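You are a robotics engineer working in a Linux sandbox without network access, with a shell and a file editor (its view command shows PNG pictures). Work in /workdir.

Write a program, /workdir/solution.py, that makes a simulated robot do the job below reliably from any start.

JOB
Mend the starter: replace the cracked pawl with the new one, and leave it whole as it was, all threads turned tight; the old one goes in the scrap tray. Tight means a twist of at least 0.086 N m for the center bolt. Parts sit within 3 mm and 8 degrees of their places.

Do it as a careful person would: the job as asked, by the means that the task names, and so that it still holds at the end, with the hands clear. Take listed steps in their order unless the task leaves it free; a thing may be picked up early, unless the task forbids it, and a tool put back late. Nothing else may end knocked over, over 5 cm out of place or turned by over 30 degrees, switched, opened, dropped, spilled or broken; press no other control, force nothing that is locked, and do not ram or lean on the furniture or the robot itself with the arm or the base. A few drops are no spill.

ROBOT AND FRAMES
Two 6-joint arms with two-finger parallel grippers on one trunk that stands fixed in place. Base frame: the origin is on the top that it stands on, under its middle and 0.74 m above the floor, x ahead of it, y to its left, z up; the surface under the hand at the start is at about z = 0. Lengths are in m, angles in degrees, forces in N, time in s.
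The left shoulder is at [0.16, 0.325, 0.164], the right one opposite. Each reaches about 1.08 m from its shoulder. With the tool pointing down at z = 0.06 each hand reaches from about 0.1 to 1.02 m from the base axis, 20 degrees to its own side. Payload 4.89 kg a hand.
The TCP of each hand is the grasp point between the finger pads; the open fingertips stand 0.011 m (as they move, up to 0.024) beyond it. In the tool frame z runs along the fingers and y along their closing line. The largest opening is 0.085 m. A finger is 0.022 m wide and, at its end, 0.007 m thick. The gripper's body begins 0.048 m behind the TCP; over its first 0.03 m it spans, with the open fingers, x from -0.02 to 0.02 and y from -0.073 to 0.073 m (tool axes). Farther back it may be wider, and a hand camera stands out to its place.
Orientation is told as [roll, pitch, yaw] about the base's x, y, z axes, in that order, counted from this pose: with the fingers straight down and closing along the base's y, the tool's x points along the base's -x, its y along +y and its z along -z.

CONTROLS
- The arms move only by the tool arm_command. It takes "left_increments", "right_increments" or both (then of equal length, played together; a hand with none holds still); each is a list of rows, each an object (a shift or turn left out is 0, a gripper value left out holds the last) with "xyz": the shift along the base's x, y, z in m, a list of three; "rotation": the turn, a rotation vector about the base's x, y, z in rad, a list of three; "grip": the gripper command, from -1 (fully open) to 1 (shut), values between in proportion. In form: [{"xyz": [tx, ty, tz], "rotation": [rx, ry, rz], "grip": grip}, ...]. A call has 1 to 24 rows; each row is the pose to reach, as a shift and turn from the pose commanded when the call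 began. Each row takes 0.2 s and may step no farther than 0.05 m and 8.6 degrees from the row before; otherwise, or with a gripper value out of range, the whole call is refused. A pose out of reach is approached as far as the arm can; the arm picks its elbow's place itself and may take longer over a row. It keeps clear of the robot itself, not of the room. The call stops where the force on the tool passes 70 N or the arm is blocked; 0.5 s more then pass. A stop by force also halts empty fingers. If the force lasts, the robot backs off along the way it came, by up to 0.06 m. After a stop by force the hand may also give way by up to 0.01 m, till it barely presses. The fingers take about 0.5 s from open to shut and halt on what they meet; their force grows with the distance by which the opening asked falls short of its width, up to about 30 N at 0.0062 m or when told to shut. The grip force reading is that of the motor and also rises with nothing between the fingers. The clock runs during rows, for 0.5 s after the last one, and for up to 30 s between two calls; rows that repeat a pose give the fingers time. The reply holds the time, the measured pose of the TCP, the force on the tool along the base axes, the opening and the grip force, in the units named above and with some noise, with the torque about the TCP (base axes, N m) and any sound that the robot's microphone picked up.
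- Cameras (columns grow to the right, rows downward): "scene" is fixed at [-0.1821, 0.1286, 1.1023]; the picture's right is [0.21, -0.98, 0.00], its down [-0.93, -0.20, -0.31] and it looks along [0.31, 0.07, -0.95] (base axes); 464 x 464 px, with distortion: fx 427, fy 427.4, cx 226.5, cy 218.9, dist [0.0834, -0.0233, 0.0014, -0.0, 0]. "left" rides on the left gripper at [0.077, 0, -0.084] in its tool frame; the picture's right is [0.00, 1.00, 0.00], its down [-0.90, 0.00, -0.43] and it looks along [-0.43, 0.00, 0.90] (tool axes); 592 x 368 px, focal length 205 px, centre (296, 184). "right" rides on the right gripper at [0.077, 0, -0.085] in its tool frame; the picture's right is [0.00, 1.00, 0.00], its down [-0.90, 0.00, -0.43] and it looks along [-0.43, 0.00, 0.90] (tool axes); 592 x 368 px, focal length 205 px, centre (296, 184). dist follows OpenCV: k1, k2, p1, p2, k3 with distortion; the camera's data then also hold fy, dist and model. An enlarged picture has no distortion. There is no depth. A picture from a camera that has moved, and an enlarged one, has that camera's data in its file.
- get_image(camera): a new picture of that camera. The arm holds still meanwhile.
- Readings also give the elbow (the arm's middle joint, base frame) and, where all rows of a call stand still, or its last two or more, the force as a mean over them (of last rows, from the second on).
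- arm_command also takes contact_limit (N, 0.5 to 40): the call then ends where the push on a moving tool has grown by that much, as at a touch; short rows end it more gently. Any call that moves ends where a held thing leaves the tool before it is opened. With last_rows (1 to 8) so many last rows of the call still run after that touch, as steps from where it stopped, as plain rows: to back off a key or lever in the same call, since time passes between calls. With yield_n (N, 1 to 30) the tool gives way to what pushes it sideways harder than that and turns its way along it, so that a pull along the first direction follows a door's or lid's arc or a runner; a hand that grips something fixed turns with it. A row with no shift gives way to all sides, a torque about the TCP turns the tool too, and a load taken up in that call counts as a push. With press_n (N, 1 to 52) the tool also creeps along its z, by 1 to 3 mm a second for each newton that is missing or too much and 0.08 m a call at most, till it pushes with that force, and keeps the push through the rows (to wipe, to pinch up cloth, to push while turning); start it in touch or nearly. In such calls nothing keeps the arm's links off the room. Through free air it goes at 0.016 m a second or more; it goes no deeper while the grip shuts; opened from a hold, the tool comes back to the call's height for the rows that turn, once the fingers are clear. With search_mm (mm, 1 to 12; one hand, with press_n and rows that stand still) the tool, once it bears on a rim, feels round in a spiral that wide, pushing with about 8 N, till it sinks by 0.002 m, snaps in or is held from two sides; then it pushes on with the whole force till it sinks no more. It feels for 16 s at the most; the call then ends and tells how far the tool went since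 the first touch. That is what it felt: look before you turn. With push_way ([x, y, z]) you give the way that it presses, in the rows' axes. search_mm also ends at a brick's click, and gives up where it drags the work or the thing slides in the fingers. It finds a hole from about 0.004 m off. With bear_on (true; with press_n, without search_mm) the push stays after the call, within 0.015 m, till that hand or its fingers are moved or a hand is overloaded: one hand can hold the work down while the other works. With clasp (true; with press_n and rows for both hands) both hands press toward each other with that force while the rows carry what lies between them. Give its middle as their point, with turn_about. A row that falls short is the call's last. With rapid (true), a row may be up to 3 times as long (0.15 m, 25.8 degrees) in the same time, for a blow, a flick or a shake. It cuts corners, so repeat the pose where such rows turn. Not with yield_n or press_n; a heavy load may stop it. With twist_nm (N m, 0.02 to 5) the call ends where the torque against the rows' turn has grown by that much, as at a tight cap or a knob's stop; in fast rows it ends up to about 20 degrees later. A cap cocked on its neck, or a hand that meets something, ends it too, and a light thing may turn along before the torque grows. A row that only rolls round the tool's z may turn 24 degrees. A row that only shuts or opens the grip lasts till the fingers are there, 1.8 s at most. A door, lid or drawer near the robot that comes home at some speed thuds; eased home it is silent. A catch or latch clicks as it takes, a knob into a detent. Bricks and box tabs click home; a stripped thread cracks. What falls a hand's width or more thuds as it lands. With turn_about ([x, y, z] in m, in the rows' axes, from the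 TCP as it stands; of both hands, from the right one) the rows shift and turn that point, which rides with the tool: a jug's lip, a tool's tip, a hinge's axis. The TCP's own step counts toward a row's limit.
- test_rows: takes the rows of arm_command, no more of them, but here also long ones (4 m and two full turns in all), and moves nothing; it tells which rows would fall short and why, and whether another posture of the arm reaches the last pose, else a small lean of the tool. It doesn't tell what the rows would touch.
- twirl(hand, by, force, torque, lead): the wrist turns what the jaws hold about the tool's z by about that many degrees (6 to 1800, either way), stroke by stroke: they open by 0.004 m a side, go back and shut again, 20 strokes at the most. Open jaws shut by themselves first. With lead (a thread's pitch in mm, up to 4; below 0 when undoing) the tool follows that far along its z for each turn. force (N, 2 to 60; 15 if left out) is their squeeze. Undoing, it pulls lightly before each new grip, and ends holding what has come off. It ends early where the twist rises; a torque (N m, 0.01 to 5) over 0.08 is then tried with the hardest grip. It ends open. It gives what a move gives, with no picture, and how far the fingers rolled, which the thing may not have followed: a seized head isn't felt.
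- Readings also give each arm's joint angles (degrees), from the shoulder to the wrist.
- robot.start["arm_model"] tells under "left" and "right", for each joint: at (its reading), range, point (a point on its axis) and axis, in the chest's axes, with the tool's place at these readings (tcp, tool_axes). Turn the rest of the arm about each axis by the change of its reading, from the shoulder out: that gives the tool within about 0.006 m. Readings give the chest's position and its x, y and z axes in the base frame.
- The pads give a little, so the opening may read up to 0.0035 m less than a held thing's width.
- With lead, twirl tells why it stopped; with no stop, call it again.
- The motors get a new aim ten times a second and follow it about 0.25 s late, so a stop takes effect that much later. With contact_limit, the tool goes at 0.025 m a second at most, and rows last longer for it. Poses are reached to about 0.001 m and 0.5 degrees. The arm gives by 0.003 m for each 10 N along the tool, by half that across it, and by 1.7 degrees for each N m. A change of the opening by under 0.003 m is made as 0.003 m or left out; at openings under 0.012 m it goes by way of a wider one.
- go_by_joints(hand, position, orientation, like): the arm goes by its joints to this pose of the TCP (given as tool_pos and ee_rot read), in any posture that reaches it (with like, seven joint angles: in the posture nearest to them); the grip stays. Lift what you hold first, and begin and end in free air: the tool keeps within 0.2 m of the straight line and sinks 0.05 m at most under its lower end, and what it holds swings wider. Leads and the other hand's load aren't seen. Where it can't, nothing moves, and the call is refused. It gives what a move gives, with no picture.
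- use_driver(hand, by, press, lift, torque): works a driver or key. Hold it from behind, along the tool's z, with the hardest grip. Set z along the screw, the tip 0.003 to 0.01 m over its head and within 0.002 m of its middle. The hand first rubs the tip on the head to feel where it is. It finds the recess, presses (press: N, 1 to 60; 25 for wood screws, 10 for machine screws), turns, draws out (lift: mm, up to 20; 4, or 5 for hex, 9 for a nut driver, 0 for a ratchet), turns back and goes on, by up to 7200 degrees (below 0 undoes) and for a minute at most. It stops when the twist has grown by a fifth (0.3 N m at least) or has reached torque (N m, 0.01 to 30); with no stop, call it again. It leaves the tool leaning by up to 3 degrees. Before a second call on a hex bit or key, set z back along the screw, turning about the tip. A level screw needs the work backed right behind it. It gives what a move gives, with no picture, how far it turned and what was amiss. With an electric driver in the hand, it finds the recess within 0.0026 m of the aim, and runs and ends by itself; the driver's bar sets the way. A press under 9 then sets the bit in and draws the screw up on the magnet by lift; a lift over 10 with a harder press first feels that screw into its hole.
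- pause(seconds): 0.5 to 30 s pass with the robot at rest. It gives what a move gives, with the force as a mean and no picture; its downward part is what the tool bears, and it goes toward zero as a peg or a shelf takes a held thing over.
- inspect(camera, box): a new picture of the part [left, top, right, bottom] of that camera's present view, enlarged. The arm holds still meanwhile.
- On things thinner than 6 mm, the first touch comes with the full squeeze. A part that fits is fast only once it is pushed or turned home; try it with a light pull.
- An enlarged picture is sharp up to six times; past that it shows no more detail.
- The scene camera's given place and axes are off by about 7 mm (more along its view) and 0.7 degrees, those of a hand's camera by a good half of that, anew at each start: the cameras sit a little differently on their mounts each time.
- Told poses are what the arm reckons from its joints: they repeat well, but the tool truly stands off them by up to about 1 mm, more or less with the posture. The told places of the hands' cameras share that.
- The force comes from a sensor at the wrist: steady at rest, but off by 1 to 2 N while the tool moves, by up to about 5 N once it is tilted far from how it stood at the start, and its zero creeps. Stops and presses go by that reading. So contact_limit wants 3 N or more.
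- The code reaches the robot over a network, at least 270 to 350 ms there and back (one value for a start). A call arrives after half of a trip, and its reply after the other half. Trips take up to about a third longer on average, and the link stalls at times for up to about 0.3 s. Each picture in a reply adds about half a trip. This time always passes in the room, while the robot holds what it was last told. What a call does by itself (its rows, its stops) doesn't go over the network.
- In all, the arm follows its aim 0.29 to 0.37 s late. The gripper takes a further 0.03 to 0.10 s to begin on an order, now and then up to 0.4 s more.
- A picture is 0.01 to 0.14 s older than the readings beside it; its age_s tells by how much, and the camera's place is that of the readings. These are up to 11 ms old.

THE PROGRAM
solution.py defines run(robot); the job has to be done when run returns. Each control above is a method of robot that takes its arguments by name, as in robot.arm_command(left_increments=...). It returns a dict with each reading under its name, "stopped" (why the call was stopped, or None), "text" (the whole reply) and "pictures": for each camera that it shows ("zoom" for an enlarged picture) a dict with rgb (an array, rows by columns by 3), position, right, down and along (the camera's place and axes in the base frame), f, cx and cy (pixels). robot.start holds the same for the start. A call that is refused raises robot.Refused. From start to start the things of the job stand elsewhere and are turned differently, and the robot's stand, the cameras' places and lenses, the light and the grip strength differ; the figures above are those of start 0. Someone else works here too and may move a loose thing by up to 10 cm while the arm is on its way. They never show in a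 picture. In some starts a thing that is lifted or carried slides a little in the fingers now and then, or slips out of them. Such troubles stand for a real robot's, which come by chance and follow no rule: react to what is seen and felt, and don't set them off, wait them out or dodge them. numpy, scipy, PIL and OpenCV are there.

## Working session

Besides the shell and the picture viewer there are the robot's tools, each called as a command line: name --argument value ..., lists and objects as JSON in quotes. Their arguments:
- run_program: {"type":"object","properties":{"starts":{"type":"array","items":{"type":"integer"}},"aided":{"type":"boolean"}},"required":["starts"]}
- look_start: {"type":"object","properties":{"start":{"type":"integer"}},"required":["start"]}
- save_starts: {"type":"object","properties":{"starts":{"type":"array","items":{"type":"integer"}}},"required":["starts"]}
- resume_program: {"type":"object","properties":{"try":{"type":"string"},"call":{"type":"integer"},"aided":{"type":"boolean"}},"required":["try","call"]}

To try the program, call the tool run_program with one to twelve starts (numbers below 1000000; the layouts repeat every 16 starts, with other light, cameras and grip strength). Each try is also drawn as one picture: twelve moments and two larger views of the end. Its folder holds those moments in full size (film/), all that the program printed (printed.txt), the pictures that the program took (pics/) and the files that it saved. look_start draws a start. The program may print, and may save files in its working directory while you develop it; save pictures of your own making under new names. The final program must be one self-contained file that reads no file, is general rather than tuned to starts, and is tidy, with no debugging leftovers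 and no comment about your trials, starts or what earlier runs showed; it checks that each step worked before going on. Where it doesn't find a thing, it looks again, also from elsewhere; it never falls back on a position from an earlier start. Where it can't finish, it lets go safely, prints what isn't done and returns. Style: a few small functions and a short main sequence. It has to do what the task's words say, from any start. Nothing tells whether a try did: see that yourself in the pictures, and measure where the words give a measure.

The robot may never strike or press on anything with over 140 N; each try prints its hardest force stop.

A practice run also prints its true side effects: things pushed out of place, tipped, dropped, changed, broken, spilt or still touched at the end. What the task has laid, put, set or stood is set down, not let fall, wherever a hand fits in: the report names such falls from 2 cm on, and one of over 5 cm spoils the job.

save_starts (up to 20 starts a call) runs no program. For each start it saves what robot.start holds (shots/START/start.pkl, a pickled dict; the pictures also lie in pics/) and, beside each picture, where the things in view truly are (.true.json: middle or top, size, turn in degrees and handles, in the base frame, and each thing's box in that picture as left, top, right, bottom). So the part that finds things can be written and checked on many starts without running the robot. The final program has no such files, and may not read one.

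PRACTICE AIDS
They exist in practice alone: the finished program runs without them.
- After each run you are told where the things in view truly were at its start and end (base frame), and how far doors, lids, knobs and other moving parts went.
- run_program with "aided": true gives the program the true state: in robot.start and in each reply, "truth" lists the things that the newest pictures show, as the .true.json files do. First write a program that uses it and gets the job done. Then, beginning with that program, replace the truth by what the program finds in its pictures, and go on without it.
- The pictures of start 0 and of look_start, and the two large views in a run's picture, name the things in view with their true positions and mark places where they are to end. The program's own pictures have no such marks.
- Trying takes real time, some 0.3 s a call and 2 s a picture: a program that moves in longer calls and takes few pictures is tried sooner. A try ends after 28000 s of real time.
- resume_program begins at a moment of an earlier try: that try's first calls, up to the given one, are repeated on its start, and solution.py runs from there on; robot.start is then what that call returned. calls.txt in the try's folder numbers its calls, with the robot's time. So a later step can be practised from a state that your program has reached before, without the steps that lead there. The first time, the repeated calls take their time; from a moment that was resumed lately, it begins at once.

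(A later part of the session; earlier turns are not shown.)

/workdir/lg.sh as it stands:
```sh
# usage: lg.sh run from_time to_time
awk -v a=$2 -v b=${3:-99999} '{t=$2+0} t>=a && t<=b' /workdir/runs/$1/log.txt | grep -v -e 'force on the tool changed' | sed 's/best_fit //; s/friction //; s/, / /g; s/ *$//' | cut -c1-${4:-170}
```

run_program --starts '[33,48,50,51,52,53,55,56,57,59,61,62]' --aided true

```text
start 33: the program ran to its end; ended at 618 s after 310 calls; force stops 0; side effects: none; picture: runs/031_start33/film.png
truly, at the start (base frame, m): recoil starter middle [0.16, 0.223, 0.027], turned -66.0 degrees; friction plate middle [0.145, 0.216, 0.044], turned -66.0 degrees; electrical tape roll middle [0.529, -0.03, 0.57], turned -87.0 degrees; recoil starter leaflet middle [0.451, 0.035, 0.133], turned -83.0 degrees; silicone spray can middle [0.529, 0.47, 0.661], turned -86.0 degrees; oil filter middle [0.529, -0.24, 0.601], turned -92.0 degrees
truly, at the end (base frame, m): recoil starter middle [0.158, 0.223, 0.027], turned -65.0 degrees; new pawl middle [-0.001, -0.098, 0.006], turned 67.0 degrees; friction plate middle [0.219, 0.104, 0.01], turned -68.0 degrees; spacer washer middle [0.204, 0.073, 0.004], turned 175.0 degrees; center bolt middle [0.17, 0.064, 0.01], turned -115.0 degrees; cracked pawl middle [0.123, 0.2, 0.032], turned -65.0 degrees
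lift_plate: drop0 22 t349 p z37 t14 w z4 t180 |DROP.|the friction plate does not go dow|no hand can take the spacer washer|no hand can take the spacer washer
Not done: set the friction plate aside with its washer and bolt; put the cracked pawl in the scrap tray; set the new pawl on its pin; put the friction plate, washer and bolt back; tighten the center bolt.
end 617.4 cpu 36

start 48: the program ran to its end; ended at 991 s after 449 calls; force stops 0; side effects: none; picture: runs/031_start48/film.png
truly, at the start (base frame, m): recoil starter middle [0.184, 0.173, 0.027], turned -90.0 degrees; new pawl middle [0.146, 0.001, 0.006], turned 19.0 degrees; friction plate middle [0.168, 0.173, 0.044], turned -90.0 degrees; center bolt middle [0.168, 0.173, 0.053], turned -90.0 degrees; cracked pawl middle [0.142, 0.167, 0.032], turned -90.0 degrees; scrap top [0.051, -0.122, 0.004], turned 2.0 degrees; recoil starter leaflet middle [0.499, 0.115, 0.133], turned -81.0 degrees; electrical tape roll middle [0.579, 0.02, 0.57], turned -87.0 degrees; oil filter middle [0.579, -0.19, 0.601], turned -92.0 degrees
truly, at the end (base frame, m): recoil starter middle [0.183, 0.173, 0.027], turned -89.0 degrees; new pawl middle [0.141, 0.166, 0.032], turned -89.0 degrees; starter pawl middle [0.192, 0.179, 0.032], turned 90.0 degrees; friction plate middle [0.166, 0.172, 0.044], turned -60.0 degrees; spacer washer middle [0.166, 0.172, 0.054], turned -59.0 degrees; center bolt middle [0.166, 0.172, 0.053], turned 75.0 degrees; cracked pawl middle [0.05, -0.102, 0.01], turned 13.0 degrees; scrap top [0.051, -0.122, 0.004], turned 2.0 degrees
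lift_plate: drop0 46 t368 p z40 t9 w z50 t9 b |DROP.
The starter is mended.
end 990.4 cpu 37

start 50: the program ran to its end; ended at 1038 s after 602 calls; force stops 0; side effects: none; picture: runs/031_start50/film.png
truly, at the start (base frame, m): recoil starter middle [0.036, -0.176, 0.027], turned 99.0 degrees; new pawl middle [0.134, 0.11, 0.006], turned -21.0 degrees; starter pawl middle [0.028, -0.183, 0.032], turned -81.0 degrees; friction plate middle [0.052, -0.173, 0.044], turned 99.0 degrees; spacer washer middle [0.052, -0.173, 0.054], turned 99.0 degrees; center bolt middle [0.052, -0.173, 0.053], turned 99.0 degrees; cracked pawl middle [0.077, -0.164, 0.032], turned 99.0 degrees; scrap top [0.015, 0.22, 0.004], turned 90.0 degrees
truly, at the end (base frame, m): recoil starter middle [0.036, -0.175, 0.027], turned 100.0 degrees; new pawl middle [0.076, -0.162, 0.032], turned 101.0 degrees; starter pawl middle [0.028, -0.182, 0.032], turned -80.0 degrees; friction plate middle [0.204, -0.105, 0.006], turned 57.0 degrees; spacer washer middle [0.204, -0.105, 0.015], turned 65.0 degrees; center bolt middle [0.148, -0.158, 0.007], turned -35.0 degrees; cracked pawl middle [0.015, 0.193, 0.01], turned 161.0 degrees; scrap top [0.015, 0.22, 0.004], turned 90.0 degrees
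refit_plate: drop1 23 t678 p z42 t23 w z4 t0 b |DROP.|the friction plate does not go dow|something is in the way.|the center bolt is not in the jaws
Not done: put the friction plate, washer and bolt back; tighten the center bolt.
end 1037.6 cpu 71

start 51: the program ran to its end; ended at 619 s after 304 calls; force stops 0; side effects: none; picture: runs/031_start51/film.png
truly, at the start (base frame, m): recoil starter middle [0.058, -0.179, 0.027], turned 91.0 degrees; new pawl middle [0.116, -0.036, 0.006], turned 61.0 degrees; friction plate middle [0.074, -0.179, 0.044], turned 91.0 degrees; spacer washer middle [0.074, -0.179, 0.054], turned 91.0 degrees; center bolt middle [0.074, -0.179, 0.053], turned 91.0 degrees; cracked pawl middle [0.1, -0.172, 0.032], turned 91.0 degrees; scrap top [0.015, 0.17, 0.004], turned 90.0 degrees
truly, at the end (base frame, m): recoil starter middle [0.058, -0.178, 0.027], turned 93.0 degrees; new pawl middle [0.116, -0.036, 0.006], turned 61.0 degrees; starter pawl middle [0.049, -0.184, 0.032], turned -87.0 degrees; friction plate middle [0.205, -0.151, 0.006], turned 163.0 degrees; spacer washer middle [0.204, -0.189, 0.01], turned -42.0 degrees; center bolt middle [0.235, -0.072, 0.01], turned -128.0 degrees; cracked pawl middle [0.099, -0.17, 0.032], turned 94.0 degrees; scrap top [0.015, 0.17, 0.004], turned 90.0 degrees
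lift_plate: drop0 32 t364 p z42 t24 w z11 t90 |DROP.|the friction plate is not in the j|the friction plate does not go dow|no hand can take the spacer washer
Not done: set the friction plate aside with its washer and bolt; put the cracked pawl in the scrap tray; set the new pawl on its pin; put the friction plate, washer and bolt back; tighten the center bolt.
end 619.1 cpu 34

start 52: the program ran to its end; ended at 1025 s after 591 calls; force stops 0; side effects: none; picture: runs/031_start52/film.png
truly, at the start (base frame, m): recoil starter middle [0.174, 0.141, 0.027], turned -108.0 degrees; new pawl middle [0.106, -0.059, 0.006], turned -10.0 degrees; friction plate middle [0.159, 0.146, 0.044], turned -108.0 degrees; center bolt middle [0.159, 0.146, 0.053], turned -108.0 degrees; cracked pawl middle [0.132, 0.148, 0.032], turned -108.0 degrees; scrap top [0.135, -0.22, 0.004], turned -90.0 degrees; recoil starter leaflet middle [0.445, 0.171, 0.133], turned -89.0 degrees
truly, at the end (base frame, m): recoil starter middle [0.174, 0.14, 0.027], turned -107.0 degrees; new pawl middle [0.106, -0.059, 0.006], turned -10.0 degrees; starter pawl middle [0.184, 0.142, 0.032], turned 73.0 degrees; friction plate middle [0.216, 0.061, 0.006], turned -165.0 degrees; spacer washer middle [0.205, 0.009, 0.004], turned 32.0 degrees; center bolt middle [0.22, -0.013, 0.01], turned 141.0 degrees; cracked pawl middle [0.132, 0.147, 0.032], turned -107.0 degrees; scrap top [0.135, -0.22, 0.004], turned -90.0 degrees
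lift_plate: drop0 85 t358 p z6 t0 w z4 t180 b |DROP.|no hand can take the spacer washer|the spacer washer is not in the ja|the spacer washer is not in the ja
Not done: set the friction plate aside with its washer and bolt; put the cracked pawl in the scrap tray; set the new pawl on its pin; put the friction plate, washer and bolt back; tighten the center bolt.
end 1024.8 cpu 124

start 53: the program ran to its end; ended at 1029 s after 652 calls; force stops 0; side effects: none; picture: runs/031_start53/film.png
truly, at the start (base frame, m): recoil starter middle [0.068, 0.161, 0.027], turned -104.0 degrees; new pawl middle [0.02, -0.143, 0.006], turned 173.0 degrees; starter pawl middle [0.078, 0.164, 0.032], turned 76.0 degrees; friction plate middle [0.052, 0.165, 0.044], turned -104.0 degrees; spacer washer middle [0.052, 0.165, 0.054], turned -104.0 degrees; center bolt middle [0.052, 0.165, 0.053], turned -104.0 degrees; cracked pawl middle [0.025, 0.165, 0.032], turned -104.0 degrees; scrap top [0.135, -0.22, 0.004], turned -90.0 degrees; recoil starter leaflet middle [0.395, 0.01, 0.133], turned -107.0 degrees
truly, at the end (base frame, m): recoil starter middle [0.068, 0.16, 0.027], turned -102.0 degrees; new pawl middle [0.02, -0.143, 0.006], turned 173.0 degrees; starter pawl middle [0.079, 0.163, 0.032], turned 78.0 degrees; friction plate middle [0.117, 0.105, 0.034], turned -119.0 degrees; spacer washer middle [0.12, 0.102, 0.044], turned -125.0 degrees; center bolt middle [0.12, 0.103, 0.043], turned 3.0 degrees; cracked pawl middle [0.026, 0.163, 0.032], turned -102.0 degrees; scrap top [0.135, -0.22, 0.004], turned -90.0 degrees
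lift_plate: drop0 80 t361 p z34 t5 w z44 t5 b |DROP.|the friction plate is not where it|the friction plate is not where it|the friction plate is not where it
Not done: set the friction plate aside with its washer and bolt; put the cracked pawl in the scrap tray; set the new pawl on its pin; put the friction plate, washer and bolt back; tighten the center bolt.
end 1028.8 cpu 90

start 55: the program ran to its end; ended at 2217 s after 1777 calls; force stops 0; side effects: none; picture: runs/031_start55/film.png
truly, at the start (base frame, m): recoil starter middle [0.043, -0.195, 0.027], turned 137.0 degrees; new pawl middle [0.242, -0.12, 0.006], turned -92.0 degrees; friction plate middle [0.054, -0.183, 0.044], turned 137.0 degrees; spacer washer middle [0.054, -0.183, 0.054], turned 137.0 degrees; center bolt middle [0.054, -0.183, 0.053], turned 137.0 degrees; cracked pawl middle [0.068, -0.16, 0.032], turned 137.0 degrees
truly, at the end (base frame, m): recoil starter middle [0.067, -0.191, 0.027], turned -124.0 degrees; new pawl middle [0.073, -0.166, 0.034], turned 116.0 degrees; starter pawl middle [0.013, 0.147, 0.01], turned 42.0 degrees; friction plate middle [0.143, -0.114, 0.006], turned 105.0 degrees; spacer washer middle [0.148, -0.108, 0.016], turned 99.0 degrees; center bolt middle [0.15, -0.104, 0.02], turned 122.0 degrees; cracked pawl middle [0.032, -0.198, 0.034], turned -64.0 degrees
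seat_pawls: the new pawl does not go down.
refit_plate: drop1 109 t1060 p z6 t0 w z16 t8 b|DROP.|no hand can take the spacer washer|no hand can take the spacer washer|no hand can take the spacer washer
Not done: put the friction plate, washer and bolt back; tighten the center bolt.
end 2216.4 cpu 264

start 56: the program ran to its end; ended at 1876 s after 1060 calls; force stops 0; side effects: none; picture: runs/031_start56/film.png
truly, at the start (base frame, m): recoil starter middle [0.173, 0.022, 0.027], turned -84.0 degrees; new pawl middle [0.136, -0.173, 0.006], turned -123.0 degrees; friction plate middle [0.157, 0.021, 0.044], turned -84.0 degrees; center bolt middle [0.157, 0.021, 0.053], turned -84.0 degrees; cracked pawl middle [0.132, 0.013, 0.032], turned -84.0 degrees; scrap top [0.009, -0.192, 0.004], turned -89.0 degrees; recoil starter leaflet middle [0.432, 0.106, 0.133], turned -88.0 degrees
truly, at the end (base frame, m): recoil starter middle [0.171, 0.02, 0.027], turned -83.0 degrees; new pawl middle [0.13, 0.009, 0.032], turned -83.0 degrees; starter pawl middle [0.179, 0.027, 0.032], turned 98.0 degrees; friction plate middle [0.155, 0.019, 0.044], turned 21.0 degrees; spacer washer middle [0.155, 0.019, 0.054], turned -42.0 degrees; center bolt middle [0.155, 0.018, 0.053], turned -9.0 degrees; cracked pawl middle [0.01, -0.169, 0.01], turned -137.0 degrees; scrap top [0.009, -0.192, 0.004], turned -89.0 degrees
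lift_plate: drop0 22 t362 p z39 t14 w z34 t180|DROP.|a part slipped out of the fingers.
seat_pawls: the new pawl is not where it was.|the new pawl does not go down.
refit_plate: a part slipped out of the fingers.|a part slipped out of the fingers.
The starter is mended.
end 1875.8 cpu 154

start 57: the program ran to its end; ended at 703 s after 334 calls; force stops 0; side effects: none; picture: runs/031_start57/film.png
truly, at the start (base frame, m): recoil starter middle [0.044, -0.17, 0.027], turned 109.0 degrees; new pawl middle [0.111, -0.017, 0.006], turned 89.0 degrees; starter pawl middle [0.037, -0.179, 0.032], turned -71.0 degrees; friction plate middle [0.059, -0.165, 0.044], turned 109.0 degrees; spacer washer middle [0.059, -0.165, 0.054], turned 109.0 degrees; center bolt middle [0.059, -0.165, 0.053], turned 109.0 degrees; cracked pawl middle [0.082, -0.151, 0.032], turned 109.0 degrees; scrap top [0.015, 0.17, 0.004], turned 90.0 degrees
truly, at the end (base frame, m): recoil starter middle [0.045, -0.169, 0.027], turned 110.0 degrees; new pawl middle [0.111, -0.017, 0.006], turned 89.0 degrees; starter pawl middle [0.039, -0.178, 0.032], turned -70.0 degrees; friction plate middle [0.205, -0.061, 0.006], turned -168.0 degrees; spacer washer middle [0.172, -0.084, 0.01], turned 164.0 degrees; center bolt middle [0.167, -0.07, 0.01], turned 14.0 degrees; cracked pawl middle [0.083, -0.15, 0.032], turned 110.0 degrees; scrap top [0.015, 0.17, 0.004], turned 90.0 degrees
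lift_plate: drop0 103 t377 p z20 t34 w z10 t90|DROP.|the spacer washer is not in the ja|the spacer washer is not in the ja|the spacer washer is not in the ja
Not done: set the friction plate aside with its washer and bolt; put the cracked pawl in the scrap tray; set the new pawl on its pin; put the friction plate, washer and bolt back; tighten the center bolt.
end 702.6 cpu 42

start 59: the program ran to its end; ended at 888 s after 410 calls; force stops 0; side effects: none; picture: runs/031_start59/film.png
truly, at the start (base frame, m): recoil starter middle [0.011, -0.174, 0.027], turned 95.0 degrees; new pawl middle [0.204, 0.099, 0.006], turned -71.0 degrees; starter pawl middle [0.002, -0.18, 0.032], turned -85.0 degrees; friction plate middle [0.027, -0.172, 0.044], turned 95.0 degrees; spacer washer middle [0.027, -0.172, 0.054], turned 95.0 degrees; center bolt middle [0.027, -0.172, 0.053], turned 95.0 degrees; cracked pawl middle [0.052, -0.164, 0.032], turned 95.0 degrees; scrap top [0.015, 0.17, 0.004], turned 90.0 degrees
truly, at the end (base frame, m): recoil starter middle [0.013, -0.173, 0.027], turned 97.0 degrees; new pawl middle [0.054, -0.162, 0.032], turned 97.0 degrees; starter pawl middle [0.004, -0.18, 0.032], turned -83.0 degrees; friction plate middle [0.029, -0.171, 0.044], turned -52.0 degrees; spacer washer middle [0.029, -0.171, 0.054], turned -50.0 degrees; center bolt middle [0.029, -0.171, 0.053], turned 17.0 degrees; cracked pawl middle [0.013, 0.146, 0.01], turned 41.0 degrees; scrap top [0.015, 0.17, 0.004], turned 90.0 degrees
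lift_plate: drop0 128 t355 p z6 t0 w z15 t0 b |DROP.
The starter is mended.
end 888.3 cpu 29

start 61: the program ran to its end; ended at 3384 s after 2851 calls; force stops 0; side effects: none; picture: runs/031_start61/film.png
truly, at the start (base frame, m): recoil starter middle [0.053, -0.239, 0.027], turned 97.0 degrees; new pawl middle [0.209, 0.03, 0.006], turned 175.0 degrees; starter pawl middle [0.044, -0.246, 0.032], turned -83.0 degrees; friction plate middle [0.069, -0.237, 0.044], turned 97.0 degrees; spacer washer middle [0.069, -0.237, 0.054], turned 97.0 degrees; center bolt middle [0.069, -0.237, 0.053], turned 97.0 degrees; cracked pawl middle [0.094, -0.228, 0.032], turned 97.0 degrees; scrap top [0.015, 0.17, 0.004], turned 90.0 degrees
truly, at the end (base frame, m): recoil starter middle [0.054, -0.238, 0.027], turned 98.0 degrees; new pawl middle [0.209, 0.03, 0.006], turned 175.0 degrees; starter pawl middle [0.046, -0.245, 0.032], turned -82.0 degrees; friction plate middle [0.159, -0.136, 0.006], turned 52.0 degrees; spacer washer middle [0.065, 0.091, 0.011], turned 89.0 degrees; center bolt middle [0.123, -0.098, 0.007], turned 68.0 degrees; cracked pawl middle [0.095, -0.226, 0.032], turned 99.0 degrees; scrap top [0.015, 0.17, 0.004], turned 90.0 degrees
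lift_plate: drop0 17 t366 p z42 t21 w z11 t90 |DROP.|the spacer washer is not to be fou|the spacer washer is not to be fou|the spacer washer is not to be fou
Not done: set the friction plate aside with its washer and bolt; put the cracked pawl in the scrap tray; set the new pawl on its pin; put the friction plate, washer and bolt back; tighten the center bolt.
end 3384.0 cpu 521

start 62: the program ran to its end; ended at 1307 s after 764 calls; force stops 0; side effects: none; picture: runs/031_start62/film.png
truly, at the start (base frame, m): recoil starter middle [0.022, -0.203, 0.027], turned 89.0 degrees; new pawl middle [0.156, 0.02, 0.006], turned 67.0 degrees; starter pawl middle [0.012, -0.209, 0.032], turned -91.0 degrees; friction plate middle [0.038, -0.204, 0.044], turned 89.0 degrees; spacer washer middle [0.038, -0.204, 0.054], turned 89.0 degrees; center bolt middle [0.038, -0.204, 0.053], turned 89.0 degrees; cracked pawl middle [0.064, -0.198, 0.032], turned 89.0 degrees; scrap top [0.015, 0.17, 0.004], turned 90.0 degrees
truly, at the end (base frame, m): recoil starter middle [0.022, -0.208, 0.027], turned 91.0 degrees; new pawl middle [0.064, -0.201, 0.032], turned 92.0 degrees; starter pawl middle [0.013, -0.214, 0.032], turned -89.0 degrees; friction plate middle [0.144, -0.119, 0.006], turned -1.0 degrees; spacer washer middle [0.139, -0.119, 0.015], turned 94.0 degrees; center bolt middle [0.135, -0.121, 0.019], turned 179.0 degrees; cracked pawl middle [0.013, 0.146, 0.01], turned 42.0 degrees; scrap top [0.015, 0.17, 0.004], turned 90.0 degrees
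refit_plate: drop1 44 t603 p z41 t14 w z49 t14 |DROP.|the spacer washer is not in the ja|the spacer washer is not in the ja|the spacer washer is not in the ja
Not done: put the friction plate, washer and bolt back; tighten the center bolt.
end 1306.8 cpu 136
```

```bash
cd /workdir; sh lg.sh 031_start55 0 420 150 | grep -v -e feel -e travel | head -50
```

```text
[0 0] ===== size_up
[16 27] v1 fingers 0.98 [222.2 1.5 321.0 89.8 -0.1 -0.3] |
[40 67] v2 starter 0.98 [54.6 -183.4 0.3 17.2 -0.2 -0.0] | starter [43 -195 27] y137 t0;
[42 70] ===== slacken_bolt
[49 78] v3 starter 0.99 [54.3 -183.2 0.2 17.3 -0.1 -0.0] | starter [43 -195 27] y137 t0;
[52 84] touch_bolt 0.2 | bolt [54 -183 53] y137 t0; washer [54 -183 54] y137 t0; plate [54 -183 44] y137 t0; starter [43 -195 27] y137 t0;
[55 94] press_turn 60
[55 94] ===== undo_bolt
[63 106] v4 starter 1.00 [54.5 -183.4 0.3 17.3 -0.1 0.0] | starter [43 -196 27] y137 t0;
[66 112] touch_bolt 0.3 | bolt [54 -184 54] y-163 t0; washer [54 -184 54] y137 t0; plate [54 -184 44] y137 t0; starter [43 -196 27] y137 t0;
[80 197] v5 starter 0.99 [54.0 -182.3 0.4 18.0 -0.0 0.0] | starter [43 -195 27] y138 t0;
[83 203] touch_bolt 3.1 | bolt [54 -183 56] y46 t0; washer [54 -183 54] y138 t0; plate [54 -183 44] y138 t0; starter [43 -195 27] y138 t0;
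[97 288] v6 starter 1.00 [54.0 -182.1 0.4 18.1 -0.0 0.0] | starter [43 -194 27] y138 t0;
[100 293] touch_bolt 5.6 | bolt [54 -182 59] y-103 t0; washer [54 -182 54] y138 t0; plate [54 -182 44] y138 t0; starter [43 -194 27] y138 t0;
[104 320]    stop: it has come off its thread and is still held
[107 325] ===== lift_plate
[114 333] v7 starter 1.00 [53.4 -182.0 0.1 -3.5 -0.1 0.0] | starter [67 -191 27] y-123 t0;
[116 336] v8 plate 0.97 [53.4 -182.0 38.0 -3.4 -0.1 -0.2] | plate [53 -182 44] y-123 t0;
[118 336] plan plate () {} ([53.4 -182.0 66.4 26.6 0.0 0.0] [160.0 -105.0 28.5 -108.4 0.0 0.0])
[125 346] v9 plate 0.98 [53.7 -181.9 38.1 -3.4 -0.4 -0.1] | plate [53 -182 44] y-123 t0;
[128 351] jaws 30.0 gf 26.6
[138 371] v10 plate 0.98 [160.2 -105.1 0.1 -138.3 -0.1 -0.1] | plate [160 -105 6] y102 t0;
[140 373] v11 center bolt 0.92 [160.6 -104.9 20.3 -117.7 -0.0 0.1] | bolt [160 -105 15] y121 t0;
[140 373] v12 spacer washer 0.98 [160.2 -105.2 15.7 -138.2 -0.1 -0.1] | washer [160 -105 15] y101 t0;
[140 373] ===== scrap_old_pawl
[148 387] v13 scrap tray 0.96 [14.8 170.1 0.0 -90.0 0.0 0.0] | tray [15 170 15] y90 t0;
[156 400] v14 starter 1.00 [53.7 -181.2 0.1 -3.5 0.1 0.0] | starter [67 -190 27] y-123 t0;
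[158 403] v15 cracked pawl 0.11 [70.1 -167.1 32.1 93.7 -0.1 0.0] | pawl [29 -172 32] y-124 t0;
[165 410] v16 cracked pawl 0.98 [27.0 -170.1 32.0 -134.9 0.0 -0.1] | pawl [29 -172 32] y-124 t0;
```

```bash
cd /workdir && sh lg.sh 031_start55 285 326 200; grep -n -i twirl runs/031_start55/calls.txt | head -5 | cut -c1-260; ls runs/031_start55 | head -30 | tr '\n' ' '; for r in runs/028_* runs/031_*; do echo -n "${r:5} "; grep -E 'touch_bolt|come off|===== lift' $r/log.txt | awk '/lift_plate/{exit} /touch_bolt/{printf "%s(%s) ",$4,$(NF-1)} /come off/{printf "off@%s ",$2}'; grep -A8 '===== lift' $r/log.txt | grep -m1 -o 'starter \[.*' ; done
```

```text
[95 286] travel left [54.3 -182.3 115.4 -132.1] tw -54 crowd 0.0
[97 288] v6 starter 1.00 [54.0 -182.1 0.4 18.1 -0.0 0.0] | starter [43 -194 27] y138 t0;
[100 293] feel left 9.6 at [54.0 -182.1 96.6 -132.1 0.1 0.2] F [-0.1 0.0 0.3]
[100 293] touch_bolt 5.6 | bolt [54 -182 59] y-103 t0; washer [54 -182 54] y138 t0; plate [54 -182 44] y138 t0; starter [43 -194 27] y138 t0;
[103 298] feel left 0.5 at [54.2 -182.0 90.2 -132.1 0.1 0.2] F [-0.2 0.7 0.2]
[104 320]    stop: it has come off its thread and is still held
[105 322] feel left 0.5 at [53.7 -181.7 90.5 78.1 -0.3 0.1] F [-1.0 1.5 -1.1]
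[107 325] ===== lift_plate
70:70 182.7 s twirl
87:87 272.9 s twirl
104:104 320.4 s twirl
calls.txt film film.png log.txt pics printed.txt solution.py state_lift_plate.pkl state_refit_plate.pkl state_scrap_old_pawl.pkl state_seat_pawls.pkl state_size_up.pkl state_slacken_bolt.pkl state_undo_bolt.pkl v001.pkl v002.pkl v003.pkl v004.pkl v005.pkl v006.pkl v007.pkl v008.pkl v009.pkl v010.pkl v011.pkl v012.pkl v013.pkl v014.pkl v015.pkl v016.pkl 028_start33 0.8(y-66) 0.8(y-66) 3.2(y-66) 6.1(y-66) off@313] starter [159, 224, 27] y-65 t0; 
028_start34 -0.2(y99) -0.1(y99) 2.6(y99) 5.3(y100) off@322] starter [37, -176, 27] y100 t0; 
028_start35 0.2(y91) 0.3(y91) 2.7(y92) 5.3(y92) off@323] starter [59, -178, 27] y92 t0; 
028_start37 0.0(y-104) 0.3(y-104) 2.9(y-104) 5.6(y-103) off@323] starter [66, 161, 27] y-103 t0; 
028_start38 0.4(y102) 0.4(y102) 2.9(y102) 5.4(y102) off@318] starter [130, -175, 27] y102 t0; 
028_start40 0.5(y-84) 0.8(y-84) 3.2(y-84) 5.8(y-83) off@317] starter [173, 23, 27] y-83 t0; 
028_start41 0.1(y109) 0.1(y109) 2.7(y110) 5.2(y110) off@324] starter [44, -170, 27] y110 t0; 
028_start42 0.4(y-88) 0.7(y-88) 3.1(y-87) 5.7(y-87) off@327] starter [42, 199, 27] y-87 t0; 
028_start44 0.1(y86) 0.5(y86) 3.0(y86) 5.5(y86) off@323] starter [144, -146, 27] y86 t0; 
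028_start45 0.4(y97) 0.4(y97) 2.9(y99) 5.6(y99) off@323] starter [53, -237, 27] y99 t0; 
028_start46 0.3(y89) 0.3(y89) 3.1(y90) 5.7(y91) off@328] starter [23, -203, 27] y91 t0; 
028_start47 0.2(y142) 0.2(y142) 2.9(y143) 5.4(y143) off@334] starter [157, -177, 27] y143 t0; 
031_start33 0.8(y-66) 0.8(y-66) 3.6(y-65) 6.1(y-65) off@310] starter [159, 224, 27] y-65 t0; 
031_start48 0.2(y-90) 0.4(y-90) 3.0(y-89) 5.7(y-89) off@325] starter [183, 172, 27] y-89 t0; 
031_start50 0.3(y99) 0.2(y99) 2.9(y99) 5.4(y99) off@320] starter [36, -175, 27] y100 t0; 
031_start51 0.6(y91) 0.6(y91) 3.1(y93) 5.8(y93) off@322] starter [58, -178, 27] y93 t0; 
031_start52 0.2(y-108) 0.3(y-108) 2.8(y-108) 5.5(y-108) off@314] starter [175, 140, 27] y-107 t0; 
031_start53 -0.3(y-104) -0.3(y-104) 2.3(y-103) 4.8(y-102) off@320] starter [68, 160, 27] y-102 t0; 
031_start55 0.2(y137) 0.3(y137) 3.1(y138) 5.6(y138) off@320] starter [67, -191, 27] y-123 t0; 
031_start56 0.4(y-84) 0.3(y-84) 3.1(y-83) 5.8(y-83) off@316] starter [173, 23, 27] y-83 t0; 
031_start57 0.8(y109) 0.7(y109) 3.3(y109) 5.9(y110) off@333] starter [45, -170, 27] y110 t0; 
031_start59 0.3(y95) 0.3(y95) 3.0(y96) 5.3(y96) off@312] starter [12, -173, 27] y97 t0; 
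031_start61 -0.6(y97) -0.5(y97) 2.2(y98) 4.8(y98) off@324] starter [53, -238, 27] y98 t0; 
031_start62 0.7(y89) 0.7(y89) 3.3(y90) 5.5(y90) off@329] starter [21, -204, 27] y90 t0; 
```

```bash
cd /workdir && F='s/; plate.*//; s/spacer //; s/center //; s/ 0\.0 0\.0\]/]/g; s/ -0\.0/ 0/g'; for k in 33:349 51:364; do echo "--- $k"; sh lg.sh 031_start${k%:*} ${k#*:} 9999 190 | grep -v -e travel -e ' starter 0\.9' -e ' starter 1\.0' | sed "$F" | head -34; done
```

```text
--- 33:349
[135 349] TROUBLE DROP bolt [181 88 7] y67 t69; washer [209 98 4] y170 t180
[139 355] ===== lift_plate
[148 364] v11 plate 0.43 [163.0 194.1 65.9 47.2 0.2 0.5] | plate [160 182 37] y-65 t14;
[155 371] v12 plate 0.95 [160.5 183.5 33.0 33.1 -0.1 14.9] | plate [160 182 37] y-65 t14;
[162 380] v13 plate 0.92 [160.4 183.6 32.9 39.1 0 15.1] | plate [160 182 37] y-65 t14;
[169 389] v14 plate 0.96 [160.6 184.1 32.9 38.4 0 14.9] | plate [160 182 37] y-65 t14;
[169 389] v15 plate 0.95 [160.5 183.6 32.7 37.0 -0.1 14.8] | plate [160 182 37] y-65 t14;
[169 389] v16 plate 0.97 [160.6 183.5 31.6 82.8 -10.3 8.5] | plate [160 182 37] y-65 t14;
[171 389] plan plate () {} ([164.9 177.8 60.3 7.8 7.3 12.9] [220.0 105.0 28.5 -38.0])
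[178 406] feel left 0.2 at [164.9 177.9 60.1 7.9 7.4 12.9] F [-0.8 0.8 0.5]
[179 408] jaws 29.1 gf 28.2
[180 412] feel left 0.6 at [164.6 177.8 82.8 7.9 7.4 12.9] F [-0.6 0.7 -0.8]
[187 424] feel left 10.5 at [220.0 105.4 37.0 -37.8 -0.1 0.3] F [0.1 1.1 0.7]
[189 428] feel left 10.4 at [219.8 104.6 36.9 -38.4 0.3 -0.3] F [-0.2 1.0 1.2]
[191 432] feel left 9.7 at [220.8 104.7 36.2 -37.9 -0.1 0.2] F [-1.0 0.8 0.1]
[193 436] feel left 7.7 at [220.5 105.4 34.2 -37.8 -0.2 -0.2] F [-0.2 0.9 -0.7]
[195 440] feel left 7.7 at [219.6 105.8 34.2 -38.4 -0.1 0.2] F [-1.0 0.6 -0.2]
[197 445] feel left 7.4 at [219.6 105.2 33.9 -37.8 0.2 -0.3] F [0.1 1.5 0.5]
[198 446] TROUBLE the plate does not go down bolt [170 64 10] y-115 t105; washer [204 73 4] y175 t180
[205 458] feel left 13.8 at [220.2 105.0 33.8 6.6 -0.2 0.1] F [-0.3 1.9 1.2]
[208 461] ===== lift_plate
[215 468] v17 plate 0.85 [219.0 103.3 7.0 162.0 0.0 14.7] | plate [219 104 10] y-68 t8;
[222 476] v18 plate 0.90 [219.6 104.2 0.1 -0.3 0.1 0] | plate [219 104 10] y-68 t8;
[224 478] v19 bolt 0.35 [225.5 105.3 20.3 16.2 0.2 0] | bolt [170 64 10] y-115 t105;
[224 478] v20 washer 0.35 [219.6 99.0 15.8 -0.2 0.1 0] | washer [204 73 4] y175 t180;
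[246 507] v21 washer 0.90 [204.8 73.0 3.6 -0.8 -0.2 0] | washer [204 73 4] y175 t180;
[246 507] v22 washer 0.90 [204.9 73.2 3.6 -1.5 -2.6 6.8] | washer [204 73 4] y175 t180;
[256 533] v23 fingers 0.96 [219.2 -3.6 337.5 90.0 -0.3 0] |
[256 533] plan washer () {} None
[259 540] plan washer () {'anyhow': True} None
[259 540] TROUBLE no hand can take the washer bolt [170 64 10] y-115 t105; washer [204 73 4] y175 t180
[263 545] ===== lift_plate
[271 558] v24 plate 0.85 [219.2 104.1 7.0 124.4 0.1 14.8] | plate [219 104 10] y-68 t8;
[278 566] v25 plate 0.87 [220.3 104.1 0.0 -0.2 0.1 -0.2] | plate [219 104 10] y-68 t8;
--- 51:364
[136 364] TROUBLE DROP bolt [235 -72 10] y-128 t105; washer [201 -182 11] y-45 t90
[140 370] ===== lift_plate
[149 380] v11 plate 0.47 [97.4 -165.5 65.3 -38.3 -0.5 0.1] | plate [110 -162 42] y77 t24;
[156 387] v12 plate 0.76 [109.3 -162.2 38.0 -0.1 0 0.1] | plate [110 -162 42] y77 t24;
[163 396] v13 plate 0.79 [109.0 -162.4 33.1 85.2 0.1 15.3] | plate [110 -162 42] y77 t24;
[170 406] v14 plate 0.80 [108.0 -162.5 33.2 108.4 -0.2 15.2] | plate [110 -162 42] y77 t24;
[170 406] v15 plate 0.89 [108.3 -162.1 33.4 85.1 0.1 15.6] | plate [110 -162 42] y77 t24;
[170 406] v16 plate 0.97 [108.3 -162.0 36.6 119.6 -11.8 21.0] | plate [110 -162 42] y77 t24;
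[172 406] plan plate () {} ([115.9 -162.7 60.9 -94.9 -0.1 -15.6] [205.0 -150.0 28.5 -49.9])
[179 424] feel left 3.1 at [115.8 -163.3 63.9 -94.5 -0.2 -15.6] F [-0.7 0.3 0.4]
[179 424] TROUBLE the plate is not in the jaws bolt [235 -72 10] y-128 t105; washer [201 -182 11] y-45 t90
[183 429] ===== lift_plate
[194 443] v18 plate 0.68 [109.9 -162.0 33.6 87.6 0.4 15.8] | plate [110 -162 42] y78 t24;
[201 450] v19 plate 0.81 [108.7 -162.8 33.0 85.5 0.1 15.3] | plate [110 -162 42] y78 t24;
[208 459] v20 plate 0.85 [107.5 -162.5 33.1 86.8 0.2 15.3] | plate [110 -162 42] y78 t24;
[216 471] v21 plate 0.73 [109.6 -162.0 33.0 109.1 -0.2 15.2] | plate [110 -162 42] y78 t24;
[216 471] v22 plate 0.89 [108.0 -162.3 34.1 87.9 0.3 15.8] | plate [110 -162 42] y78 t24;
[216 471] v23 plate 0.97 [108.3 -162.2 37.0 87.9 1.4 24.3] | plate [110 -162 42] y78 t24;
[218 471] plan plate () {} ([115.8 -162.5 61.5 -151.2 -13.8 -7.8] [205.0 -150.0 28.5 -107.1])
[226 493] feel left 1.0 at [115.8 -162.3 62.5 -151.1 -13.6 -7.9] F [-0.7 0.0 2.0]
[227 494] jaws 29.3 gf 26.1
[228 497] feel left 0.2 at [115.9 -162.4 83.6 -151.1 -13.6 -7.9] F [-0.4 0.2 -2.0]
[235 509] feel left 20.0 at [205.6 -150.3 46.5 -106.9 -0.1 -0.2] F [-0.1 1.0 -0.5]
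[237 512] feel left 19.4 at [204.0 -149.7 45.9 -107.4 0.3 0.1] F [-0.3 0.7 -0.7]
[239 515] feel left 19.0 at [205.7 -150.0 45.5 -106.9 -0.5 0.3] F [-0.6 1.0 -0.2]
[241 518] feel left 19.2 at [204.8 -150.8 45.7 -106.9 0.2 0.1] F [-0.3 0.7 -0.3]
[243 520] feel left 19.3 at [205.9 -150.2 45.8 -107.4 0.3 -0.2] F [-0.3 0.7 -0.5]
[245 523] feel left 18.8 at [205.2 -149.4 45.3 -106.9 -0.4 -0.1] F [-0.4 1.1 0.3]
[246 525] TROUBLE the plate does not go down bolt [235 -72 10] y-128 t105; washer [203 -184 10] y-45 t90
[253 537] feel left 6.5 at [204.7 -150.0 26.5 -62.6 0.3 -0.1] F [-0.8 1.4 1.1]
[256 541] ===== lift_plate
[263 548] v24 plate 0.99 [205.3 -151.0 -0.3 1.4 0.2 0.2] | plate [205 -151 6] y163 t0;
[265 550] v25 bolt 0.33 [200.4 -145.5 19.9 16.0 0.2 0.3] | bolt [235 -72 10] y-128 t105;
[265 550] v26 washer 0.42 [200.6 -146.4 15.5 1.0 0.2 0.2] | washer [204 -189 10] y-42 t90;
```

```bash
cd /workdir && cat > sq.sh <<'E'
# usage: sq.sh run from to [n]: condensed log
sh lg.sh $1 $2 $3 210 | grep -v -e travel -e ' starter 0\.9' -e ' starter 1\.0' -e fingers -e 'route NONE' | sed 's/; plate.*//; s/spacer //; s/center //; s/ -0\.0/ 0/g; s/ 0\.0 0\.0\]/]/g; s/\([0-9]\)\.[0-9]\([] ]\)/\1\2/g; s/ F \[.*//; s/^\[[0-9]* /[/' | awk '{k=$0; sub(/^.*\| /,"",k); if (k==p && $0 ~ /\|/) sub(/ \| .*/,""); if ($0 ~ /\|/) p=k; print}' | head -${4:-40}
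E
for k in 50:740:1040:44 53:361:520:20; do set -- $(echo $k | tr ':' ' '); echo "--- $1"; sh sq.sh 031_start$1 $2 $3 $4; done
```

```text
--- 50
[740] jaws 29 gf 31.6
[743] feel left 0 at [93 -159 82 59 7 13]
[756] feel left 11 at [175 -120 38 14 0 -0]
[760] feel left 11 at [174 -120 37 14 -0 -0]
[763] feel left 11 at [175 -119 38 14 0 0]
[767] feel left 10 at [175 -120 36 14 0 -0]
[772] feel left 9 at [174 -119 35 13 -0 0]
[775] feel left 9 at [174 -120 35 14 0 0]
[777] TROUBLE the plate does not go down bolt [153 -157 10] y-1 t104; washer [180 -151 4] y52 t0
[789] feel left 7 at [204 -105 27 59 0 0]
[793] ===== refit_plate
[799] v44 plate 0.97 [204 -104 0 -0 0 0] | plate [204 -105 6] y57 t0;
[801] v45 bolt 0.45 [209 -108 20 -29 0 0] | bolt [153 -157 10] y-1 t104;
[801] v46 washer 0.40 [202 -110 15 0 0 0] | washer [180 -151 4] y52 t0;
[830] v47 washer 0.96 [180 -151 4 0 0 0]
[830] v48 washer 0.96 [180 -151 4 3 -2 1]
[830] plan washer () {} ([180 -151 26 -89] [204 -104 38 -75 0 0])
[852] v49 washer 0.91 [180 -151 3 0 0 0]
[856] feel left 1 at [181 -150 27 -89 0 -0]
[858] jaws 20 gf 32.1
[861] feel left 0 at [180 -151 48 -89 0 -0]
[871] feel left 1 at [204 -104 38 -75 0 -0]
[874] v50 washer 0.94 [204 -104 15 14 0 0] | washer [204 -105 15] y65 t0;
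[902] v51 bolt 0.89 [148 -164 9 -15 0 105] | bolt [150 -161 10] y6 t104;
[902] v52 bolt 0.90 [148 -165 7 -17 -1 109]
[920] plan bolt () {'tip': True} None
[920] plan bolt () {'anyhow': True} ([148 -164 27 44] [190 -195 27 -0])
[934] TROUBLE something is in the way bolt [150 -161 10] y6 t104; washer [204 -105 15] y65 t0
[939] ===== refit_plate
[949] v53 plate 0.93 [203 -105 0 0] | plate [204 -105 6] y57 t0;
[951] v54 bolt 0.39 [205 -101 20 -16 0 -0] | bolt [150 -161 10] y6 t104;
[951] v55 washer 0.82 [204 -104 15 0 0 0] | washer [204 -105 15] y65 t0;
[979] v56 bolt 0.85 [148 -165 8 -15 0 104] | bolt [150 -161 10] y6 t104; (3s)
[979] v57 bolt 0.87 [148 -165 8 -15 4 106]
[998] plan bolt () {'tip': True} None
[998] plan bolt () {'anyhow': True} ([148 -165 27 164] [190 -195 27 119])
[1018] feel left 0 at [148 -165 28 164 0 -0]
[1019] jaws 12 gf 32.2
[1019] TROUBLE the bolt is not in the jaws bolt [150 -160 7] y-39 t69; washer [204 -105 15] y65 t0
[1022] feel left 14 at [148 -166 34 164 0 0]
--- 53
[361] TROUBLE DROP bolt [120 103 43] y3 t5; washer [120 102 44] y-125 t5
[367] ===== lift_plate
[374] v10 plate 0.69 [114 110 7 2 0 15] | plate [117 105 34] y-119 t5;
[383] v11 plate 0.65 [118 105 12 -0 0 -0]
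[392] v12 plate 0.69 [119 99 7 -164 -0 15]
[392] v13 plate 0.71 [118 105 12 0 0 0]
[392] v14 plate 0.80 [116 105 23 9 -4 5]
[403] v15 plate 0.74 [121 106 7 -1 0 15]
[413] v16 plate 0.75 [119 105 12 -0 -0 0]
[422] v17 plate 0.77 [109 104 0 -0 0 0]
[430] v18 plate 0.65 [111 107 7 78 0 14]
[439] v19 plate 0.64 [121 104 7 -121 0 14]
[448] v20 plate 0.67 [121 104 7 -84 -0 15]
[448] v21 plate 0.63 [121 104 6 -120 0 15]
[448] v22 plate 0.65 [122 103 7 -119 1 24]
[465] v23 plate 0.59 [377 188 7 76 -0 15]
[478] v24 plate 0.00 [379 29 7 120 0 15]
[487] v25 plate 0.00 [375 50 7 80 0 15]
[487] v26 plate 0.63 [108 104 0 -0 0 0]
[487] v27 plate 0.65 [108 104 0 -0 -2 -3]
```

```bash
cd /workdir && for k in 52:380:800:26 57:377:600:22 62:640:900:30; do set -- $(echo $k | tr ':' ' '); echo "--- $1"; sh sq.sh 031_start$1 $2 $3 $4; done
```

```text
--- 52
[400] v13 washer 0.70 [193 130 36 -104 0 89] | washer [205 8 4] y33 t180;
[400] v14 washer 0.82 [187 136 22 76 3 100]
[425] plan washer () {'tip': True} None
[432] plan washer () {'anyhow': True} None
[432] TROUBLE no hand can take the washer bolt [221 0 10] y-176 t105; washer [205 8 4] y33 t180
[438] ===== lift_plate
[448] v16 plate 0.95 [215 61 -0 0 0 0] | plate [216 61 6] y-165 t0;
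[450] v17 bolt 0.29 [210 66 20 8 0 0] | bolt [221 0 10] y-176 t105;
[450] v18 washer 0.27 [212 65 15 0 -0 0] | washer [205 8 4] y33 t180;
[461] v20 washer 0.00 [186 136 22 76 3 100]
[487] v21 washer 0.69 [143 144 36 -120 0 89]
[487] v22 washer 0.72 [142 146 31 -127 5 86]
[522] v23 washer 0.72 [143 144 36 -121 0 89]
[522] v24 washer 0.74 [146 152 33 -93 0 89]
[580] v25 washer 0.83 [269 119 10 -107 0 65]
[580] v26 washer 0.88 [264 107 7 -109 4 66]
[616] v27 washer 0.51 [275 136 10 75 0 90]
[616] v28 washer 0.58 [248 118 15 75 9 98]
[656] v29 washer 0.84 [347 319 10 92 0 65]
[656] v30 washer 0.89 [350 306 4 88 5 66]
[705] v31 washer 0.50 [348 316 10 80 0 90]
[705] v32 washer 0.55 [351 317 9 -89 -2 84]
[794] v33 washer 0.69 [104 372 10 -107 0 90]
[794] v34 washer 0.73 [106 368 17 -121 -3 89]
--- 57
[377] TROUBLE DROP bolt [172 -71 10] y4 t105; washer [173 -84 10] y159 t90
[383] ===== lift_plate
[390] v10 plate 0.67 [145 -105 7 79 0 14] | plate [146 -107 20] y147 t34;
[399] v11 plate 0.71 [146 -106 7 81 0 14]
[409] v12 plate 0.68 [146 -106 12 0 0 0]
[409] v13 plate 0.80 [146 -109 7 165 0 15]
[409] v14 plate 0.92 [145 -110 14 163 -1 32]
[409] plan plate () {} ([150 -96 38 -105 -32 -2] [205 -60 28 -61])
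[427] feel left 0 at [150 -96 39 -105 -32 -2]
[429] jaws 29 gf 35.9
[432] feel left 0 at [150 -96 61 -105 -32 -2]
[445] feel left 15 at [205 -60 42 -61]
[448] feel left 14 at [204 -60 40 -61]
[453] feel left 1 at [204 -60 28 -61 -0 0]
[457] v15 plate 0.97 [204 -60 -0 -151 0 0] | plate [205 -61 6] y-168 t0;
[460] v16 bolt 0.45 [206 -54 19 -152 0 0] | bolt [168 -71 9] y13 t100;
[460] v17 washer 0.40 [198 -54 15 -152 0 0] | washer [172 -85 10] y163 t90;
[489] v18 washer 0.95 [172 -84 10 162 0 90]
[489] v19 washer 0.94 [172 -84 10 162 6 89]
[517] plan washer () {'tip': True} None
[517] plan washer () {'anyhow': True} ([172 -84 26 27] [220 -165 26 -17])
[532] feel left 14 at [172 -84 40 27 -0 0]
--- 62
[651] v33 plate 0.99 [82 -184 33 109 -0 14] | plate [84 -184 41] y44 t14;
[651] v34 plate 0.93 [83 -184 33 91 0 14]
[651] v35 plate 0.95 [83 -184 35 11 13 0]
[651] plan plate () {} ([90 -184 61 -117 -7 -12] [145 -120 28 -163])
[670] feel left 0 at [90 -184 61 -117 -7 -12]
[672] jaws 29 gf 35.8
[675] feel left 0 at [89 -184 83 -117 -7 -12]
[689] feel left 1 at [144 -119 27 -163 -0 0]
[693] v36 plate 0.97 [144 -119 -0 46 0 0] | plate [144 -119 6] y-1 t0;
[695] v37 bolt 0.70 [141 -120 19 45 0 0] | bolt [135 -121 19] y179 t41;
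[695] v38 washer 0.92 [138 -119 15 46 0 0] | washer [139 -119 15] y94 t0;
[727] v39 washer 0.75 [80 -164 36 138 0 90]
[727] v40 washer 0.77 [60 -151 36 161 2 93]
[727] plan washer () {'tip': True} ([80 -164 52 -131] [191 -49 20 -86 58 0])
[746] feel left 1 at [80 -164 53 -130 0 0]
[748] TROUBLE the washer is not in the jaws bolt [135 -121 19] y179 t41; washer [139 -119 15] y94 t0
[754] ===== refit_plate
[760] v41 plate 0.92 [144 -119 -0 0 0 0] | plate [144 -119 6] y-1 t0;
[763] v42 bolt 0.61 [140 -116 20 -3 -0 0] | bolt [135 -121 19] y179 t41;
[763] v43 washer 0.81 [138 -119 15 0 -0 0] | washer [139 -119 15] y94 t0;
[777] v45 washer 0.67 [74 -165 36 136 0 90]
[808] v46 washer 0.77 [31 -147 36 -164 0 90]
[808] v47 washer 0.75 [31 -147 36 -166 4 95]
[836] plan washer () {'tip': True} ([31 -147 52 -74] [236 -69 20 -29 58 0])
[849] feel left 0 at [31 -147 53 -74 0 -0]
[851] TROUBLE the washer is not in the jaws bolt [135 -121 19] y179 t41; washer [139 -119 15] y94 t0
[857] ===== refit_plate
[864] v49 plate 0.93 [143 -119 -0 0 0 0] | plate [144 -119 6] y-1 t0;
[867] v50 bolt 0.55 [145 -123 20 -3 0 0] | bolt [135 -121 19] y179 t41;
[867] v51 washer 0.73 [137 -119 15 1 0 0] | washer [139 -119 15] y94 t0;
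```

```bash
cd /workdir && sh sq.sh 031_start56 362 1800 400 | grep -E 'TROUBLE|plan|=====|jaws' | cut -c1-130 | head -60
```

```text
[362] TROUBLE DROP bolt [136 105 14] y-152 t180; washer [124 81 34] y-132 t180
[368] ===== lift_plate
[408] plan plate () {} ([152 61 60 -178 7 12] [175 150 28 136])
[427] jaws 30 gf 33.5
[480] plan washer () {'anyhow': True} ([123 81 52 -148] [85 150 26 166])
[500] jaws 20 gf 33.3
[518] plan washer () {} ([85 149 24 -163] [175 150 39 -179 0 0])
[534] jaws 20 gf 33.4
[546] ===== lift_plate
[579] plan washer () {} ([119 146 25 122] [175 150 38 119 -0 -0])
[604] jaws 20 gf 33.4
[725] plan bolt () {'tip': True} ([135 104 26 119] [66 170 23 164 58 0])
[750] jaws 17 gf 33.8
[798] plan bolt () {'tip': True} ([88 165 25 161 -35 0] [163 157 43 149 57 -0])
[825] jaws 17 gf 33.5
[875] ===== scrap_old_pawl
[904] plan cracked pawl () {} ([129 11 50 176] [8 -167 28 121 0 0])
[926] jaws 44 gf 34.2
[949] ===== seat_pawls
[957] plan new pawl () {} ([134 -172 24 -44] [129 10 50 -4 -0 -0])
[975] TROUBLE the new pawl is not where it was bolt [171 151 15] y-109 t0; washer [174 151 15] y173 t180
[981] ===== seat_pawls
[1039] plan new pawl () {} ([195 -196 24 -23] [129 10 50 -4 -0 -0])
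[1062] jaws 44 gf 33.7
[1145] TROUBLE the new pawl does not go down bolt [171 151 15] y-109 t0; washer [174 151 15] y173 t180
[1161] ===== seat_pawls
[1168] plan new pawl () {} ([144 -120 24 37] [128 12 50 -7])
[1186] jaws 44 gf 34.0
[1250] ===== refit_plate
[1291] plan plate () {} ([174 151 28 150] [156 19 66 -172 0 0])
[1317] jaws 29 gf 33.4
[1322] jaws 20 gf 33.7
[1327] jaws 13 gf 33.7
[1338] jaws 29 gf 34.2
[1344] jaws 20 gf 33.3
[1348] jaws 14 gf 34.2
[1357] jaws 29 gf 33.8
[1423] ===== refit_plate
[1463] plan plate () {} ([157 11 77 -172 0 -15] [250 -75 28 141])
[1479] jaws 29 gf 34.0
[1503] ===== refit_plate
[1544] plan plate () {} ([250 -75 28 30] [156 18 66 -172 0 0])
[1565] jaws 29 gf 33.5
[1570] jaws 20 gf 33.5
[1575] jaws 14 gf 33.4
[1587] jaws 29 gf 33.2
[1592] jaws 20 gf 34.0
[1596] jaws 12 gf 33.9
[1605] jaws 29 gf 33.4
[1648] ===== tighten_bolt
```

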